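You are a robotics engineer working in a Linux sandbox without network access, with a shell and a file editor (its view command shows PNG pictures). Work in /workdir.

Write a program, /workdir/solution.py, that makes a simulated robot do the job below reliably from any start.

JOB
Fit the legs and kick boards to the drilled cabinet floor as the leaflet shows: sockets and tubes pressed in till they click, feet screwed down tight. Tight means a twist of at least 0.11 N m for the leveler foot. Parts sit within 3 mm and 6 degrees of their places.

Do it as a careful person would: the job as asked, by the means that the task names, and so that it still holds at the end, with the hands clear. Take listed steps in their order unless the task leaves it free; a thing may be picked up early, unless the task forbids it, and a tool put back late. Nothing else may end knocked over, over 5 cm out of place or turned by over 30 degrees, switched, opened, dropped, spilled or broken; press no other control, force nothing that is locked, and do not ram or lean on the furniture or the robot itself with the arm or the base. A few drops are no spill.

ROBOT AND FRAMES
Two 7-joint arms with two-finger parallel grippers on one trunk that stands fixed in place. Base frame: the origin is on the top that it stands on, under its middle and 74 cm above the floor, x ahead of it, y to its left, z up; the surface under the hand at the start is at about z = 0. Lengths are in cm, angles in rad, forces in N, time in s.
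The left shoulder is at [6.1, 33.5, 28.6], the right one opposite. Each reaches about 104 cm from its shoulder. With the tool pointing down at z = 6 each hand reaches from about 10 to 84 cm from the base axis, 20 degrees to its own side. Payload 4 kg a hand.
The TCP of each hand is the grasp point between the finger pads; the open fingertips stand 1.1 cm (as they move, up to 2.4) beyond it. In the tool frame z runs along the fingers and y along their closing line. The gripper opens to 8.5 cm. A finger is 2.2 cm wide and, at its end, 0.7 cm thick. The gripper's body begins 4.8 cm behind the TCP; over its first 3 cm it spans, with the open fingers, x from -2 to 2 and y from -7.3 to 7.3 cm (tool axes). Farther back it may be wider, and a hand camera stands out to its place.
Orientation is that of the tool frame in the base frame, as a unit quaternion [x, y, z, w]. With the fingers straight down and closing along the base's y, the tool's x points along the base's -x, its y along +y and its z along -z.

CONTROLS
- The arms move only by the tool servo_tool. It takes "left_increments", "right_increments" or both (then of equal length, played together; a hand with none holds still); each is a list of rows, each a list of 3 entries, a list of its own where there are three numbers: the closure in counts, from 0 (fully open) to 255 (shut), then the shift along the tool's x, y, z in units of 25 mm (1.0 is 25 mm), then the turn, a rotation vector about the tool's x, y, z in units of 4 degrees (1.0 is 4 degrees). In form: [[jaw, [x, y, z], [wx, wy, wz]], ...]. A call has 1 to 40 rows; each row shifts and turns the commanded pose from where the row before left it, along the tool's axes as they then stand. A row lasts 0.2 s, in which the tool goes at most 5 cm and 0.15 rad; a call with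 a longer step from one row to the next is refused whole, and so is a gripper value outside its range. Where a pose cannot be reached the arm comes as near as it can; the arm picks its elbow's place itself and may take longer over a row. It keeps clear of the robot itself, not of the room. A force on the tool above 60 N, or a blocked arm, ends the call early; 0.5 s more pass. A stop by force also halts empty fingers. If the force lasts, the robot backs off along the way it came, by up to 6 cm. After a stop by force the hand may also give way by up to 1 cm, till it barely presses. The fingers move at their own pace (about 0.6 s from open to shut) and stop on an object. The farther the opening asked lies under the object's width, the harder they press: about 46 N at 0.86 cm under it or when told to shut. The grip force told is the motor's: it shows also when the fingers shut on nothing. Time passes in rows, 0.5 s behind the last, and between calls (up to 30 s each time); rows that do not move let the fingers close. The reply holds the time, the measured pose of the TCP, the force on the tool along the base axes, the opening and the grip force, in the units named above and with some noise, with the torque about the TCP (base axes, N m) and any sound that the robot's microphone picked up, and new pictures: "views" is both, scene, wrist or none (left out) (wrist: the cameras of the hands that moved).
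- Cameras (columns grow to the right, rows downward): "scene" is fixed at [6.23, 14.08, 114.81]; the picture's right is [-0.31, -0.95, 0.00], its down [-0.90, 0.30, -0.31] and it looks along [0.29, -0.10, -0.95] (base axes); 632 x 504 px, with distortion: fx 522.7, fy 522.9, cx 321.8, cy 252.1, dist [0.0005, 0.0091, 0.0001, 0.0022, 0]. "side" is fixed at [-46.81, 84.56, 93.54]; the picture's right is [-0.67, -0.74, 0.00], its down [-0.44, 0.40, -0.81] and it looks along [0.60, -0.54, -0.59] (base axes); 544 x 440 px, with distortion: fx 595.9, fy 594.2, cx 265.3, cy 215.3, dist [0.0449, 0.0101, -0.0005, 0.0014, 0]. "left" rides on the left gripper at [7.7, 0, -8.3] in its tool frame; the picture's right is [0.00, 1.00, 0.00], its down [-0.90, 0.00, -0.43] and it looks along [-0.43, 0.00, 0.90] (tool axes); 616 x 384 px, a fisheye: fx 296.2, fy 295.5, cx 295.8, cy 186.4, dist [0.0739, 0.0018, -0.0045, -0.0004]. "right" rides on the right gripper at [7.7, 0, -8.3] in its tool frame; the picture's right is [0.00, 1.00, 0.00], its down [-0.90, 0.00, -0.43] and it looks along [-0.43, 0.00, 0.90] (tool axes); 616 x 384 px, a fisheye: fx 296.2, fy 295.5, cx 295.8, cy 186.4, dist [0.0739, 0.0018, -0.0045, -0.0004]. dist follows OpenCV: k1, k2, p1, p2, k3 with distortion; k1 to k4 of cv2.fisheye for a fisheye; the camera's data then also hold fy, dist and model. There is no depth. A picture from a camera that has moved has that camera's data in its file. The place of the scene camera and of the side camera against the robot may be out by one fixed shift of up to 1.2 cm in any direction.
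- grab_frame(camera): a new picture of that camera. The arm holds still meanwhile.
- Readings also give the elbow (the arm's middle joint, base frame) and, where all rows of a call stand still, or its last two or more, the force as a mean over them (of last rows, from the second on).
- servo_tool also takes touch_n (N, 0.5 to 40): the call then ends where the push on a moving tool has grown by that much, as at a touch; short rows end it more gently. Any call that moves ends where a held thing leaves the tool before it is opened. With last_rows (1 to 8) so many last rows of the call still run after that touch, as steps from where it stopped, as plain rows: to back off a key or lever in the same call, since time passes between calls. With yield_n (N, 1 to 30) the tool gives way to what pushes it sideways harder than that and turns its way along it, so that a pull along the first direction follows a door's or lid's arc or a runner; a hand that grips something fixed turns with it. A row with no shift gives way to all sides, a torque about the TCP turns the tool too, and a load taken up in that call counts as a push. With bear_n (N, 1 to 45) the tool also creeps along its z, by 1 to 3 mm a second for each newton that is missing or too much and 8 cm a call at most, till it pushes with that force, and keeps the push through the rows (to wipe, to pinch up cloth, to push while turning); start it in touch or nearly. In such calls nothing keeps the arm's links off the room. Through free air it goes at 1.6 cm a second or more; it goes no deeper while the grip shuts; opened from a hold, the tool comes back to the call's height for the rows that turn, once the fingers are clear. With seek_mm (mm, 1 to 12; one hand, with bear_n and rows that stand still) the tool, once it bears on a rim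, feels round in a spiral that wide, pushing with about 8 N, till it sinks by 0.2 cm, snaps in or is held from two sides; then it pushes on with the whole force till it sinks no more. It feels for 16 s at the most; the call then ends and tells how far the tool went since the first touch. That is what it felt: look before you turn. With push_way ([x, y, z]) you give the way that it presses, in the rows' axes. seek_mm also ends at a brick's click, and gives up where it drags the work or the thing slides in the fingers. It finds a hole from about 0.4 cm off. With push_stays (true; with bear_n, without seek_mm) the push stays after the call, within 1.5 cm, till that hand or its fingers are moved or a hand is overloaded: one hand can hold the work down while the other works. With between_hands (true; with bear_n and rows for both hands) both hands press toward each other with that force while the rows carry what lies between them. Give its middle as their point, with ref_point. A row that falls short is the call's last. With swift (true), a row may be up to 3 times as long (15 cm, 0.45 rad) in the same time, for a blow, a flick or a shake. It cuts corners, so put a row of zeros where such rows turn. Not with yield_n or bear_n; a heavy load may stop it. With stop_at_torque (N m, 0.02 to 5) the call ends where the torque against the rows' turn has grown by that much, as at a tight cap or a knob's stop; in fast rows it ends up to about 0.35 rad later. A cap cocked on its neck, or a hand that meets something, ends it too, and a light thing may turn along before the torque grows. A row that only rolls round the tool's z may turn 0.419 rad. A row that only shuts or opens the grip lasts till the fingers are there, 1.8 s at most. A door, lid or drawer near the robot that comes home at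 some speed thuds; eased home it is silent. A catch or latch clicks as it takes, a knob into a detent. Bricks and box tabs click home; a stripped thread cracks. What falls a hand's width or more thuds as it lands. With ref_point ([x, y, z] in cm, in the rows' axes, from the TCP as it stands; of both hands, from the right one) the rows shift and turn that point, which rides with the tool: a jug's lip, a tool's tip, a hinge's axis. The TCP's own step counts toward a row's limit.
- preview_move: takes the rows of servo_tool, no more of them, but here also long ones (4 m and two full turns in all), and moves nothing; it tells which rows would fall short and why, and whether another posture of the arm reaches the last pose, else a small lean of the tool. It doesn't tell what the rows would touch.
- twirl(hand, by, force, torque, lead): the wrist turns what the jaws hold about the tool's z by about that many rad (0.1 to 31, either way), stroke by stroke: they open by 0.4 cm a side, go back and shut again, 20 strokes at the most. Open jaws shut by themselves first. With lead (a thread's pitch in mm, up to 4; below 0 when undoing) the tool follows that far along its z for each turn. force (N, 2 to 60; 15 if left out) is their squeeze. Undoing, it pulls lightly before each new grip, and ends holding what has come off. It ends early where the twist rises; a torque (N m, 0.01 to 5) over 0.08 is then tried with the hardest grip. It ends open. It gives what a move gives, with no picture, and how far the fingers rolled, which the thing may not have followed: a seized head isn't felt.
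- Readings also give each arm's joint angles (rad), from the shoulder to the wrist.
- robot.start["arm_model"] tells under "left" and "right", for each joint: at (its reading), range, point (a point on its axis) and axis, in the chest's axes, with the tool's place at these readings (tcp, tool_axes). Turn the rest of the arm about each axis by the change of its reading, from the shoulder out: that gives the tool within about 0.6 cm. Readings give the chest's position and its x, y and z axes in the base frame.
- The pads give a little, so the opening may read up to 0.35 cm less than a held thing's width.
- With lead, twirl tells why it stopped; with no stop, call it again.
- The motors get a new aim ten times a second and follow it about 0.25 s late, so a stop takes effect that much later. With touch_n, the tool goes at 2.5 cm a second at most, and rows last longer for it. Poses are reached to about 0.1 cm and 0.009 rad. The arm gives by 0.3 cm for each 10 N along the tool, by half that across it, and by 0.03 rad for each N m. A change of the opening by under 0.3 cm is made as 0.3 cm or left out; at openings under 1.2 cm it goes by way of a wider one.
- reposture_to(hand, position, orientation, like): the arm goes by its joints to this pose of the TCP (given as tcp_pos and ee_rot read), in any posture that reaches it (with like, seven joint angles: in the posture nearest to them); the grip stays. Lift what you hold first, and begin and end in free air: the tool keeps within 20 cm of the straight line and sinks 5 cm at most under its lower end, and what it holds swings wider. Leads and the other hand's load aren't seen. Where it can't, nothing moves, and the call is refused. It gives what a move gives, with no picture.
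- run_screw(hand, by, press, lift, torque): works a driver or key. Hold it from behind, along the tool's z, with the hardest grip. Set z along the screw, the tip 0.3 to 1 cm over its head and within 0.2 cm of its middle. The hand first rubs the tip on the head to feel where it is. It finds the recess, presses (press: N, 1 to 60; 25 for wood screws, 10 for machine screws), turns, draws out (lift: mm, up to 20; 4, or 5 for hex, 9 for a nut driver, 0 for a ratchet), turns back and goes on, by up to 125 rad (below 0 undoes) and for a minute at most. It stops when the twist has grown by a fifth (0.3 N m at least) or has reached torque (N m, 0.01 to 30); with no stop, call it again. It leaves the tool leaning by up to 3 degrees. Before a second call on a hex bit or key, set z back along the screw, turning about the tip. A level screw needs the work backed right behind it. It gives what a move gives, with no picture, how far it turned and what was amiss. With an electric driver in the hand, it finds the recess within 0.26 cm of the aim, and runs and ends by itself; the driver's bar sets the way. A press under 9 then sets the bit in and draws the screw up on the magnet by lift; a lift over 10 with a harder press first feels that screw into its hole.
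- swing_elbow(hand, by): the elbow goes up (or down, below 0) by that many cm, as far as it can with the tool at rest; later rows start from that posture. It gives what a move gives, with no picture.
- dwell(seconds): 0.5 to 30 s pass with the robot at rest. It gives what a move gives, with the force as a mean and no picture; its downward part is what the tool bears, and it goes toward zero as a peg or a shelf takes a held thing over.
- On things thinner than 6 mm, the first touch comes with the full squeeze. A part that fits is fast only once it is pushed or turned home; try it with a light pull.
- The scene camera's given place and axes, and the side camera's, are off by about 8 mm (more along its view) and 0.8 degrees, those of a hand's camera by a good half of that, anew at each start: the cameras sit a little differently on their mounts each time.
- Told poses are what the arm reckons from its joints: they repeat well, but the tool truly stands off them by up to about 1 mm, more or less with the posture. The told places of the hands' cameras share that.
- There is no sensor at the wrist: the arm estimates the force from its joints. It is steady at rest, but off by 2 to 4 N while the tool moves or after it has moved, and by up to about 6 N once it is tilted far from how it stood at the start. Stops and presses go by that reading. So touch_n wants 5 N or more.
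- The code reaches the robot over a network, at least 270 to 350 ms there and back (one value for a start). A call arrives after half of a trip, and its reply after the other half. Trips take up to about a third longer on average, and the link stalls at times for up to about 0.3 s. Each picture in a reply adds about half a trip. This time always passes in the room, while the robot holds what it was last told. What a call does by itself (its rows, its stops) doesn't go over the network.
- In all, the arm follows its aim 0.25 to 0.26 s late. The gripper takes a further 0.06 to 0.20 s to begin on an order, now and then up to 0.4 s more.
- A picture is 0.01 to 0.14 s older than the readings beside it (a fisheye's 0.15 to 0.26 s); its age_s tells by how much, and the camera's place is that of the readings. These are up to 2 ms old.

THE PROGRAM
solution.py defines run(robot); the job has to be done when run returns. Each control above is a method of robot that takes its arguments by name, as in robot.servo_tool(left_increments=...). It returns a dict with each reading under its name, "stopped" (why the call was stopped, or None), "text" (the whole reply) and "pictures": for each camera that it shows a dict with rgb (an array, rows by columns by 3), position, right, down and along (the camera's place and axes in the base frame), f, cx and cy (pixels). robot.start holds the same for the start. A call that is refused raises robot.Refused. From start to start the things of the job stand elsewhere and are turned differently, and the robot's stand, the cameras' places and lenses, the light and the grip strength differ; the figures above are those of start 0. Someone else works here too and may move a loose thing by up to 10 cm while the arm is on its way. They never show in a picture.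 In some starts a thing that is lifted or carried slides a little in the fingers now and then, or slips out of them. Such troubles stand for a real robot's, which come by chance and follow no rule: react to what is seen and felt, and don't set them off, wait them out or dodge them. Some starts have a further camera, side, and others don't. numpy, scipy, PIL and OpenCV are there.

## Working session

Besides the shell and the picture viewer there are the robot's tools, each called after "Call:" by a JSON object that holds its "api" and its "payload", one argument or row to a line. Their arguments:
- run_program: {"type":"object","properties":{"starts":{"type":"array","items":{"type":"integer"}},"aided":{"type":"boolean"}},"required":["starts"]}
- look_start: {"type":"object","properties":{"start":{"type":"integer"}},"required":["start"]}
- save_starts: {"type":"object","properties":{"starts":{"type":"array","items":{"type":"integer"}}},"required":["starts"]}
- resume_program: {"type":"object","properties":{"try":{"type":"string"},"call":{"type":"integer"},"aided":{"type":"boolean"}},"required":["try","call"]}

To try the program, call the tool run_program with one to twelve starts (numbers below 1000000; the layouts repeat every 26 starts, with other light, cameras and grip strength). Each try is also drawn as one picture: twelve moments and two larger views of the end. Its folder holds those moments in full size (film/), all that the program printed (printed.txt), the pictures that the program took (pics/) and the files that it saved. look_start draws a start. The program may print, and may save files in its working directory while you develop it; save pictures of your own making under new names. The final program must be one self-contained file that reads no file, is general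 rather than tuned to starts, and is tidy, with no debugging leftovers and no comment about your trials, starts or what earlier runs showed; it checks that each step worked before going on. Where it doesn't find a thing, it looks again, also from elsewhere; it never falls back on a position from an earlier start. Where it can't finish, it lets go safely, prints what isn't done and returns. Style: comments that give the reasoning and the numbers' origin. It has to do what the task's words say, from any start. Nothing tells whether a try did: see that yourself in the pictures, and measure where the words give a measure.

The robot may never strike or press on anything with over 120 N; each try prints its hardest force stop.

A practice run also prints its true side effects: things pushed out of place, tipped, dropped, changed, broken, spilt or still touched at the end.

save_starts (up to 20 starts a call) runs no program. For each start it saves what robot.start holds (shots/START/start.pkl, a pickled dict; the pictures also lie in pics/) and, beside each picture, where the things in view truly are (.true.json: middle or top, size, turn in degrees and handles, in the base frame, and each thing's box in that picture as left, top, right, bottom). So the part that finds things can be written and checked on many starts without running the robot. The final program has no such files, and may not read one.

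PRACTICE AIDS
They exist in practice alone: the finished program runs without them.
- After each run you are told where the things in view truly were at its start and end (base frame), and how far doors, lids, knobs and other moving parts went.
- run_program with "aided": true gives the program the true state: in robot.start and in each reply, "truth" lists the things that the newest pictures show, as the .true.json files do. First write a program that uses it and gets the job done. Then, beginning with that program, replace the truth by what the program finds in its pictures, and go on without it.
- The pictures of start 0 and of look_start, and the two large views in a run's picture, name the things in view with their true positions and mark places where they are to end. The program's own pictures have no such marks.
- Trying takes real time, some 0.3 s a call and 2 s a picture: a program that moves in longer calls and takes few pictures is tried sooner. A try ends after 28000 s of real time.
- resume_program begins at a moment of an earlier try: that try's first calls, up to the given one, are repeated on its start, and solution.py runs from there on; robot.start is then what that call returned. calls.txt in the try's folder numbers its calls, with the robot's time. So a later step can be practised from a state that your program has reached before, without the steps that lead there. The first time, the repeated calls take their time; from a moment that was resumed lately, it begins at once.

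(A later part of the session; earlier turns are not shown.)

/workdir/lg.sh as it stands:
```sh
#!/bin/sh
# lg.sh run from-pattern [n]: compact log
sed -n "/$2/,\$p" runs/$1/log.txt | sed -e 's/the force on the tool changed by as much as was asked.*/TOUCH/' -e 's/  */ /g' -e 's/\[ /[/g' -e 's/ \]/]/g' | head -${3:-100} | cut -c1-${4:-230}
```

```bash
cd /workdir; for s in 0 2 9; do echo == $s; ./lg.sh 014_start$s 'checkpoint.*foot' 400 400 | grep -E "part foot|load foot|plan|touch_n|bear|TWIRL|twirl|TRUE" | sed -e "s/{'touch_n': [0-9]*}//" -e 's/stopped in row//' -e "s/'hand': '[a-z]*', //" -e 's/the twist at the wrist rose to the torque asked for/ROSE/g' -e 's/twirl {.*} at/twirl at/' -e 's/off .* F /F /' | cut -c1-200 | head -36; done
```

```text
== 0
 plan right cost 0.4 grip 0.0 [54.98 -39.97 1.66] -> [33.33 -7.49 12.68] seat z [0.01 0. -1.] [-0. -0. -1.] open 7.4 6.199999999999999
 part foot [55.02 -40.01 1.7] tilt 0.7 sc 0.72 ERR [0.02 -0.11 -0.] ttilt 0 moved [0.04 -0.04 0.04]
 #86 234s R servo7  at [55. -39.96 3.8] F [0.6 1.3 0.4] T [-0.17 0. 0.3] w 7.43 q 
 load foot [33.26 -7.55 15.04] tilt 0.1 sc 0.62 ERR [-0.04 -0.05 -0.06] ttilt 0 change [-0.05 0.07 0.01] [-0.1 0.3 -0.]
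 #92 246s R servo7  at [33.57 -8.57 15.21] F [-0.2 0.4 -0.8] T [-0.12 0.07 0.14] w 4.75 q  6 (right hand): TOUCH
 #96 252s R servo11  at [33.29 -7.43 14.84] F [-0.1 -2.4 2.] T [0.2 0.09 0.24] w 4.75 q  10 (right hand): TOUCH
 #104 267s R servo17  at [33.37 -7.46 15.21] F [0.3 0.5 -0.1] T [-0.21 -0.1 0.18] w 6.25 q 
 TWIRL {'by': 26, 'torque': 0.22, 'lead': 4.0} ['fingers rolled: 16.755', 'strokes: 6'] [([33.2, -7.5, 11.7], 28.0, 0)]
 #105 335s R twirl at [33.32 -7.51 14.2] F [0.3 -0.3 -0.8] T [0. -0.01 0.18] w 7.0 q [1.6 0.7 1.4 2. -0.8 1.1 -3.1] 
TRUE [([26.2, 2.3, 0.9], 87.0, 0), ([33.2, -7.5, 11.7], 28.0, 0)]
TWIRL {'by': 2, 'torque': 0.1, 'lead': 4} ['fingers rolled: 1.449', 'strokes: 3', 'stopped: ROSE'] [([33.3, -7.5, 11.6], -79.0, 0)]
#110 370s R twirl at [33.27 -7.51 14.15] F [-0.9 0.6 -1.1] T [-0.14 -0.17 -0.01] w 7.0 q [1.6 0.6 1.3 2. -0.7 1. -1.9] ROSE stopped: ROSE
TRUE [([26.2, 2.3, 0.9], 88.0, 0), ([33.3, -7.5, 11.6], -79.0, 0)]
TWIRL {'by': 2, 'torque': 0.22, 'lead': 4} ['fingers rolled: 0.017', 'strokes: 2', 'stopped: ROSE'] [([33.2, -7.6, 11.6], -92.0, 0)]
#112 383s R twirl at [33.23 -7.52 14.17] F [0.7 1.1 -0.9] T [-0.35 0.15 0.14] w 7.0 q [1.6 0.7 1.3 2. -0.8 1.1 -2.1] ROSE stopped: ROSE
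TRUE [([26.3, 2.4, 0.9], 86.0, 0), ([33.2, -7.6, 11.6], -92.0, 0)]
TWIRL {'by': 2, 'torque': 0.3, 'lead': 4} ['fingers rolled: 0.035', 'strokes: 2', 'stopped: ROSE'] [([32.9, -7.6, 11.6], -98.0, 0)]
#114 396s R twirl at [33.11 -7.47 14.2] F [0.2 -0.1 -1.5] T [-0.21 -0.06 0.03] w 6.97 q [1.6 0.7 1.3 2. -0.8 1.1 -2.2] ROSE stopped: ROSE
TRUE [([26.8, 2.8, 0.9], 82.0, 0), ([32.9, -7.6, 11.6], -98.0, 0)]
TWIRL {'by': 2, 'torque': 0.45, 'lead': 4} ['fingers rolled: 0.035', 'strokes: 2', 'stopped: ROSE'] [([32.7, -7.7, 11.6], -100.0, 0)]
#116 409s R twirl at [33.06 -7.46 14.16] F [1.2 1.9 -1.3] T [-0.36 0.25 0.] w 7.0 q [1.6 0.7 1.3 2. -0.8 1.1 -2.3] ROSE stopped: ROSE
TRUE [([27.0, 3.0, 0.9], 80.0, 0), ([32.7, -7.7, 11.6], -100.0, 0)]
TWIRL {'by': 2, 'torque': 0.7, 'lead': 4} ['fingers rolled: 0.035', 'strokes: 2', 'stopped: ROSE'] [([32.3, -7.7, 11.6], -103.0, 0)]
#118 422s R twirl at [32.91 -7.36 14.15] F [-0.7 1.2 -1.1] T [-0.31 0.15 0.05] w 6.91 q [1.6 0.7 1.4 2. -0.8 1.1 -2.3] ROSE stopped: ROSE
TRUE [([27.5, 3.3, 0.9], 75.0, 0), ([32.3, -7.7, 11.6], -103.0, 0)]
TWIRL {'by': 2, 'torque': 1.1, 'lead': 4} ['fingers rolled: 1.344', 'strokes: 3', 'stopped: the grip shut on nothing'] [([30.8, -8.3, 11.5], -141.0, 0)]
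#120 464s R twirl at [32.56 -7.42 15.64] F [-0.4 0.7 -1.1] T [-0.2 -0.04 -0.04] w 0.0 q [1.5 0.6 1.2 2. -0.6 1. -1.9] the grip shut on nothing stopped: the grip shut on nothing
TRUE [([33.3, 3.5, 0.9], 40.0, 0), ([30.8, -8.3, 11.5], -141.0, 0)]
== 2
 plan left cost 1.1 grip 0.0 [18.49 -30.29 1.58] -> [46.96 15.16 12.66] seat z [-0.03 -0.02 -1.] [-0. -0. -1.] open 7.4 6.199999999999999
 part foot [18.53 -30.3 1.56] tilt 2.2 sc 0.59 ERR [-0.07 -0.1 -0.14] ttilt 0 moved [0.03 -0.01 -0.03]
 #80 200s L servo7  at [18.61 -30.38 3.61] F [0.1 -0.7 0.3] T [-0.05 0.05 -0.03] w 7.43 q 
 load foot [47. 15.06 14.82] tilt 0.2 sc 0.63 ERR [0. -0.14 -0.08] ttilt 0 change [0.07 0.15 0.01] [-0.2 0.1 0.]
 #86 211s L servo7  at [47.6 14.15 15.32] F [1.8 1.3 0.] T [-0.26 0.35 -0.01] w 4.8 q  7 (left hand): TOUCH
 #89 216s L servo10  at [46.7 15.08 14.95] F [1.3 0.2 -0.2] T [-0.1 0.15 0.14] w 4.8 q  9 (left hand): TOUCH
 #97 228s L servo17  at [46.94 15.03 15.14] F [2.6 -0.1 1.4] T [0. 0.48 0.1] w 6.24 q 
 TWIRL {'by': 26, 'torque': 0.22, 'lead': 4.0} ['fingers rolled: 17.628', 'strokes: 6'] [([46.9, 15.1, 11.6], -42.0, 0)]
 #98 295s L twirl at [46.94 15.11 14.13] F [1.1 0. 0.3] T [-0.09 0.3 0.07] w 7.0 q [-0.2 0.8 -1.1 1.7 0.8 1.1 3.] 
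TRUE [([37.1, 8.0, 0.9], 178.0, 0), ([46.9, 15.1, 11.6], -42.0, 0)]
TWIRL {'by': 2, 'torque': 0.1, 'lead': 4} ['fingers rolled: 0.716', 'strokes: 2', 'stopped: ROSE'] [([46.9, 15.1, 11.6], -97.0, 0)]
#103 321s L twirl at [46.88 15.15 14.06] F [-0.9 1. -0.6] T [-0.04 -0.22 -0.06] w 6.92 q [-0.2 0.7 -0.9 1.7 0.7 1. 1.9] ROSE stopped: ROSE
TRUE [([37.1, 8.0, 0.9], 178.0, 0), ([46.9, 15.1, 11.6], -97.0, 0)]
TWIRL {'by': 2, 'torque': 0.22, 'lead': 4} ['fingers rolled: 0.017', 'strokes: 2', 'stopped: ROSE'] [([47.0, 15.1, 11.5], -112.0, 0)]
#105 334s L twirl at [46.91 15.14 14.1] F [1.3 -0.6 0.] T [0.2 0.21 -0.03] w 7.04 q [-0.2 0.7 -1. 1.7 0.7 1.1 2.1] ROSE stopped: ROSE
TRUE [([37.0, 8.3, 0.9], 176.0, 0), ([47.0, 15.1, 11.5], -112.0, 0)]
TWIRL {'by': 2, 'torque': 0.3, 'lead': 4} ['fingers rolled: 0.017', 'strokes: 2', 'stopped: ROSE'] [([47.1, 15.0, 11.5], -114.0, 0)]
#107 347s L twirl at [46.93 15.09 14.11] F [0.6 1.4 0.5] T [-0.39 0.02 -0.03] w 7.04 q [-0.2 0.7 -1. 1.7 0.7 1.1 2.2] ROSE stopped: ROSE
TRUE [([36.9, 8.6, 0.9], 174.0, 0), ([47.1, 15.0, 11.5], -114.0, 0)]
TWIRL {'by': 2, 'torque': 0.45, 'lead': 4} ['fingers rolled: 0.017', 'strokes: 2', 'stopped: ROSE'] [([47.2, 14.9, 11.6], -115.0, 0)]
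#109 359s L twirl at [46.91 15.02 14.13] F [1.3 1.1 0.4] T [-0.2 0.22 -0.08] w 7.0 q [-0.2 0.8 -1. 1.7 0.7 1.1 2.3] ROSE stopped: ROSE
TRUE [([36.7, 8.9, 0.9], 171.0, 0), ([47.2, 14.9, 11.6], -115.0, 0)]
TWIRL {'by': 2, 'torque': 0.7, 'lead': 4} ['fingers rolled: 0.122', 'strokes: 2', 'stopped: ROSE'] [([47.3, 14.6, 11.5], -123.0, 0)]
#111 372s L twirl at [46.96 14.9 14.11] F [-0.8 0.4 -0.2] T [-0.17 -0.19 0.08] w 6.92 q [-0.2 0.8 -1.1 1.7 0.8 1.1 2.5] ROSE stopped: ROSE
TRUE [([36.2, 9.8, 0.9], 165.0, 0), ([47.3, 14.6, 11.5], -123.0, 0)]
TWIRL {'by': 2, 'torque': 1.1, 'lead': 4} ['fingers rolled: 0.14', 'strokes: 2', 'stopped: ROSE'] [([47.1, 14.4, 11.5], -123.0, 0)]
#113 392s L twirl at [47.09 14.45 14.27] F [2.1 -0.1 0.2] T [-0.07 0.33 0.06] w 7.0 q [-0.1 0.7 -0.9 1.7 0.6 1. 1.8] ROSE stopped: ROSE
TRUE [([35.9, 9.7, 0.9], 165.0, 0), ([47.1, 14.4, 11.5], -123.0, 0)]
== 9
 plan left cost 1.3 grip 0.0 [29.63 -16.3 1.68] -> [41.21 13.62 12.77] seat z [-0. -0.07 -1.] [0. -0. -1.] open 7.4 6.199999999999999
 part foot [29.59 -16.16 1.69] tilt 4.1 sc 0.69 ERR [-0.11 0.04 -0.01] ttilt 5 moved [-0.03 0.14 0.01]
 #82 231s L servo7  at [29.59 -15.94 3.69] F [-0.8 -0.5 0.2] T [0.09 -0.16 0.07] w 7.48 q 
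 load foot [41.09 13.64 15.14] tilt 0.4 sc 0.68 ERR [-0.11 0.14 -0.06] ttilt 1 change [-0.01 0.14 0.02] [-0.2 0.4 0.]
 #89 243s L servo7  at [40.21 13.43 15.16] F [-1.2 0.4 0.7] T [0.09 -0.15 -0.11] w 4.76 q  7 (left hand): TOUCH
 #92 248s L servo10  at [41.33 13.69 14.73] F [-2.4 -1. 3.6] T [0.14 -0.24 -0.08] w 4.76 q  8 (left hand): TOUCH
 #100 261s L servo17  at [41.24 13.65 15.17] F [-1.6 -1.4 1.5] T [0.18 -0.27 -0.09] w 6.2 q 
 TWIRL {'by': 26, 'torque': 0.22, 'lead': 4.0} ['fingers rolled: 15.359', 'strokes: 6'] [([41.4, 13.6, 11.8], 81.0, 0)]
 #101 325s L twirl at [41.41 13.71 14.21] F [-1.8 -0.4 1.5] T [0.02 -0.31 -0.03] w 7.04 q [-0.3 0.9 -1.3 1.9 0.9 1.2 3.1] 
TRUE [([32.1, 21.5, 0.9], -79.0, 0), ([41.4, 13.6, 11.8], 81.0, 0)]
TWIRL {'by': 2, 'torque': 0.1, 'lead': 4} ['fingers rolled: 2.007', 'strokes: 3'] [([41.4, 13.6, 11.6], -34.0, 0)]
#106 354s L twirl at [41.37 13.58 14.19] F [-2.2 -0.4 -0.3] T [0.06 -0.36 -0.04] w 7.04 q [-0.2 0.8 -1.2 1.9 0.8 1.1 2.] 
TRUE [([32.1, 21.5, 0.9], -79.0, 0), ([41.4, 13.6, 11.6], -34.0, 0)]
TWIRL {'by': 2, 'torque': 0.22, 'lead': 4} ['fingers rolled: 1.466', 'strokes: 3', 'stopped: ROSE'] [([41.3, 13.6, 11.5], -128.0, 0)]
#108 378s L twirl at [41.31 13.53 14.08] F [-0.4 0.9 0.6] T [0.04 -0.16 -0.09] w 7.0 q [-0.1 0.7 -1. 1.9 0.7 1. 1.6] ROSE stopped: ROSE
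TRUE [([33.4, 22.7, 0.9], -88.0, 0), ([41.3, 13.6, 11.5], -128.0, 0)]
TWIRL {'by': 2, 'torque': 0.3, 'lead': 4} ['fingers rolled: 0.017', 'strokes: 2', 'stopped: ROSE'] [([41.2, 13.5, 11.6], -129.0, 0)]
#110 391s L twirl at [41.3 13.46 14.08] F [-1.3 -0.3 0.9] T [0.15 -0.22 0.03] w 7.0 q [-0.2 0.7 -1. 1.9 0.7 1. 1.7] ROSE stopped: ROSE
TRUE [([33.8, 23.1, 0.9], -91.0, 0), ([41.2, 13.5, 11.6], -129.0, 0)]
TWIRL {'by': 2, 'torque': 0.45, 'lead': 4} ['fingers rolled: 0.035', 'strokes: 2', 'stopped: ROSE'] [([41.0, 13.4, 11.6], -132.0, 0)]
#112 404s L twirl at [41.3 13.41 14.06] F [-0.3 0. -0.3] T [-0.02 -0.2 -0.01] w 7.0 q [-0.2 0.7 -1.1 1.9 0.7 1. 1.8] ROSE stopped: ROSE
TRUE [([34.3, 23.5, 0.9], -95.0, 0), ([41.0, 13.4, 11.6], -132.0, 0)]
TWIRL {'by': 2, 'torque': 0.7, 'lead': 4} ['fingers rolled: 0.035', 'strokes: 2', 'stopped: ROSE'] [([40.7, 13.4, 11.6], -138.0, 0)]
#114 416s L twirl at [41.27 13.43 14.02] F [-2.2 -1.1 0.3] T [0.11 -0.33 -0.1] w 7.04 q [-0.2 0.7 -1.1 1.9 0.7 1. 1.9] ROSE stopped: ROSE
TRUE [([34.9, 24.0, 0.9], -99.0, 0), ([40.7, 13.4, 11.6], -138.0, 0)]
TWIRL {'by': 2, 'torque': 1.1, 'lead': 4} ['fingers rolled: 1.134', 'strokes: 2', 'stopped: the grip shut on nothing'] [([37.9, 13.6, 11.5], -163.0, 0)]
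#116 445s L twirl at [41.43 13.48 13.73] F [-0.1 -1. 1.6] T [0.27 0.08 0.01] w 0.0 q [-0.2 0.7 -1.1 1.9 0.7 1. 1.9] the grip shut on nothing stopped: the grip shut on nothing
TRUE [([36.9, 25.7, 0.9], -124.0, 0), ([37.9, 13.6, 11.5], -163.0, 0)]
```

```bash
cd /workdir
for r in 014_start0 014_start2 014_start9 012_start13 012_start10; do grep -B1 -A1 "bear_n" runs/$r/log.txt | sed -e 's/  */ /g' -e 's/ T \[[^]]*\]//' -e 's/the force on the tool changed.*/TOUCH/' -e 's/stopped in row.*hand)://' | cut -c1-150 | head -7; done; sed -n '/> screw/,$p' runs/014_start0/log.txt | grep -A0 twirl | head -1 | cut -c1-300
```

```text
 #36 124s L servo2 {'touch_n': 8} at [33.4 -7.38 5. ] off [-0.04 0.03 -0.64] [-0.1 -0.1 0. ] F [ 0. -1.2 2.3] w 3.8 q  TOUCH
 #37 126s L servo5 {'bear_n': 35} at [33.38 -7.38 4.63] off [0.02 0. 0.37] [ 0.3 0. -0. ] F [-5.3 8.3 33.1] w 3.8 q heard: snap
 #38 128s L servo1 at [33.36 -7.36 4.62] off [ 0.02 -0.02 0.01] [-0.2 0. 0. ] F [ 0.8 -0.7 1.5] w 5.17 q 
--
 #76 218s R servo5 {'touch_n': 8} at [33.35 -7.31 9.96] off [ 0. 0. -0.53] [ 0.1 0.1 -0. ] F [1.2 0.8 0.5] w 2.72 q  TOUCH
 #77 220s R servo5 {'bear_n': 35} at [33.32 -7.35 9.82] off [0.03 0.04 0.14] [ 0. 0.2 -0. ] F [-4.3 -5.1 34.7] w 2.72 q heard: snap
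 #78 221s R servo1 at [33.37 -7.35 9.8 ] off [-0.05 0. 0.02] [ 0. 0. -0.] F [ 0.7 0.4 -0.3] w 4.19 q 
 #36 107s L servo2 {'touch_n': 8} at [46.88 15.02 5. ] off [-0.03 -0. -0.68] [0.1 0.1 0.2] F [1. 1.2 3.7] w 3.79 q  TOUCH
 #37 109s L servo5 {'bear_n': 35} at [46.94 15.03 4.59] off [-0.06 -0.01 0.41] [ 0.1 0.2 -0.1] F [-4.4 3.2 29.9] w 3.79 q heard: snap
 #38 111s L servo1 at [46.95 15. 4.58] off [-0.01 0.03 0.01] [-0. -0.1 -0.1] F [2.5 0.6 0.3] w 5.08 q 
--
 #70 183s L servo5 {'touch_n': 8} at [46.84 15.01 9.83] off [ 0.01 0.01 -0.45] [-0. 0.2 0.2] F [1. 1.8 0.2] w 2.76 q  TOUCH
 #71 185s L servo5 {'bear_n': 35} at [46.91 15. 9.7 ] off [-0.07 0.01 0.13] [-0.1 0.1 -0. ] F [-6.1 5.2 33.7] w 2.76 q heard: snap
 #72 187s L servo1 at [46.93 14.98 9.69] off [-0.02 0.02 0.01] [ 0. -0. -0.3] F [3.1 1.5 0.4] w 4.24 q 
 #37 126s L servo2 {'touch_n': 8} at [41.51 13.5 4.96] off [-0.06 0.03 -0.56] [0.2 0.1 0.2] F [-3.5 -0.7 2.4] w 3.68 q  TOUCH
 #38 128s L servo5 {'bear_n': 35} at [41.48 13.53 4.78] off [ 0.03 -0.03 0.18] [ 0.3 0.1 -0.2] F [-10.7 4.6 35.2] w 3.68 q heard: snap
 #39 130s L servo1 at [41.4 13.54 4.75] off [ 0.08 -0.01 0.03] [0. 0. 0.] F [-2.4 -1. -0.1] w 5.08 q 
--
 #68 200s R servo2 {'touch_n': 8} at [41.42 13.77 9.98] off [-0.06 -0.08 -0.52] [ 0.2 -0.1 -0. ] F [-2.2 -3.1 15.5] w 2.76 q 
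 #69 202s R servo5 {'bear_n': 35} at [41.43 13.84 9.95] off [-0.01 -0.07 0.03] [-0.2 0.1 0. ] F [-6.5 -8.6 34.2] w 2.76 q 
 #70 204s R servo5 {'bear_n': 45} at [41.4 13.79 9.83] off [0.03 0.05 0.12] [-0.5 0.1 0. ] F [ -9.1 -12.3 44.6] w 2.76 q heard: snap
 #33 108s R servo14 {'touch_n': 6} at [ 45.7 -17.5 4.98] off [-0.05 -0.02 -0.68] [ 0.1 0.3 -0.2] F [-1.4 -0.2 2.5] w 3.79  TOUCH
 #34 110s R servo5 {'bear_n': 35} at [ 45.66 -17.46 4.66] off [ 0.04 -0.04 0.32] [-0.1 -0.1 -0. ] F [-8. -3.8 32.5] w 3.79 heard: snap
 #35 112s R servo1 at [ 45.61 -17.49 4.66] off [0.05 0.03 0. ] [-0.1 0.1 0.1] F [-1. 0. 0.2] w 5.16 
--
 #52 146s L servo14 {'touch_n': 6} at [45.91 1.82 4.97] off [ 0. 0.01 -0.64] [0. 0.1 0.2] F [ 0.4 -0.6 -0.2] w 3.79  TOUCH
 #53 148s L servo5 {'bear_n': 35} at [45.9 1.84 4.64] off [ 0.01 -0.02 0.33] [ 0.2 -0.1 0. ] F [-8.9 7.9 33.5] w 3.79 heard: snap
 #54 150s L servo1 at [45.86 1.88 4.64] off [ 0.04 -0.04 0. ] [ 0. -0. -0.1] F [ 0.7 -0.4 -0.9] w 5.16 
 #36 117s L servo14 {'touch_n': 6} at [29.69 -3.75 4.94] off [-0.01 0.03 -0.57] [ 0.3 -0.1 0. ] F [ 0.8 -0.8 1.5] w 3.73  TOUCH
 #37 119s L servo5 {'bear_n': 35} at [29.68 -3.74 4.77] off [ 0.01 -0.01 0.17] [-0.2 0.1 -0.1] F [-5.1 6.5 35.3] w 3.73 heard: snap
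 #38 121s L servo1 at [29.6 -3.67 4.76] off [ 0.08 -0.07 0.01] [-0. 0. 0.1] F [ 0.5 -0.5 0.4] w 5.08 
--
 #54 148s L servo14 {'touch_n': 6} at [44.58 -4.98 4.94] off [-0.04 0.03 -0.46] [-0.2 0. 0. ] F [0. 1.1 1.6] w 3.8  TOUCH
 #55 150s L servo5 {'bear_n': 35} at [44.56 -5. 4.58] off [0.02 0.02 0.36] [0.2 0.1 0. ] F [-7.5 8.7 31.1] w 3.8 heard: snap
 #56 151s L servo1 at [44.54 -4.98 4.57] off [ 0.02 -0.02 0.01] [-0.1 -0.1 0. ] F [-0.1 0.6 0.7] w 5.15 
    #105 335s R twirl {'by': 26, 'torque': 0.22, 'lead': 4.0} at [33.32 -7.51 14.2 ] off [0.05 0.05 1.01] [  -0.7    0.4 -120.2] F [ 0.3 -0.3 -0.8] T [ 0.   -0.01  0.18] w 7.0 q [ 1.6  0.7  1.4  2.  -0.8  1.1 -3.1]  
```

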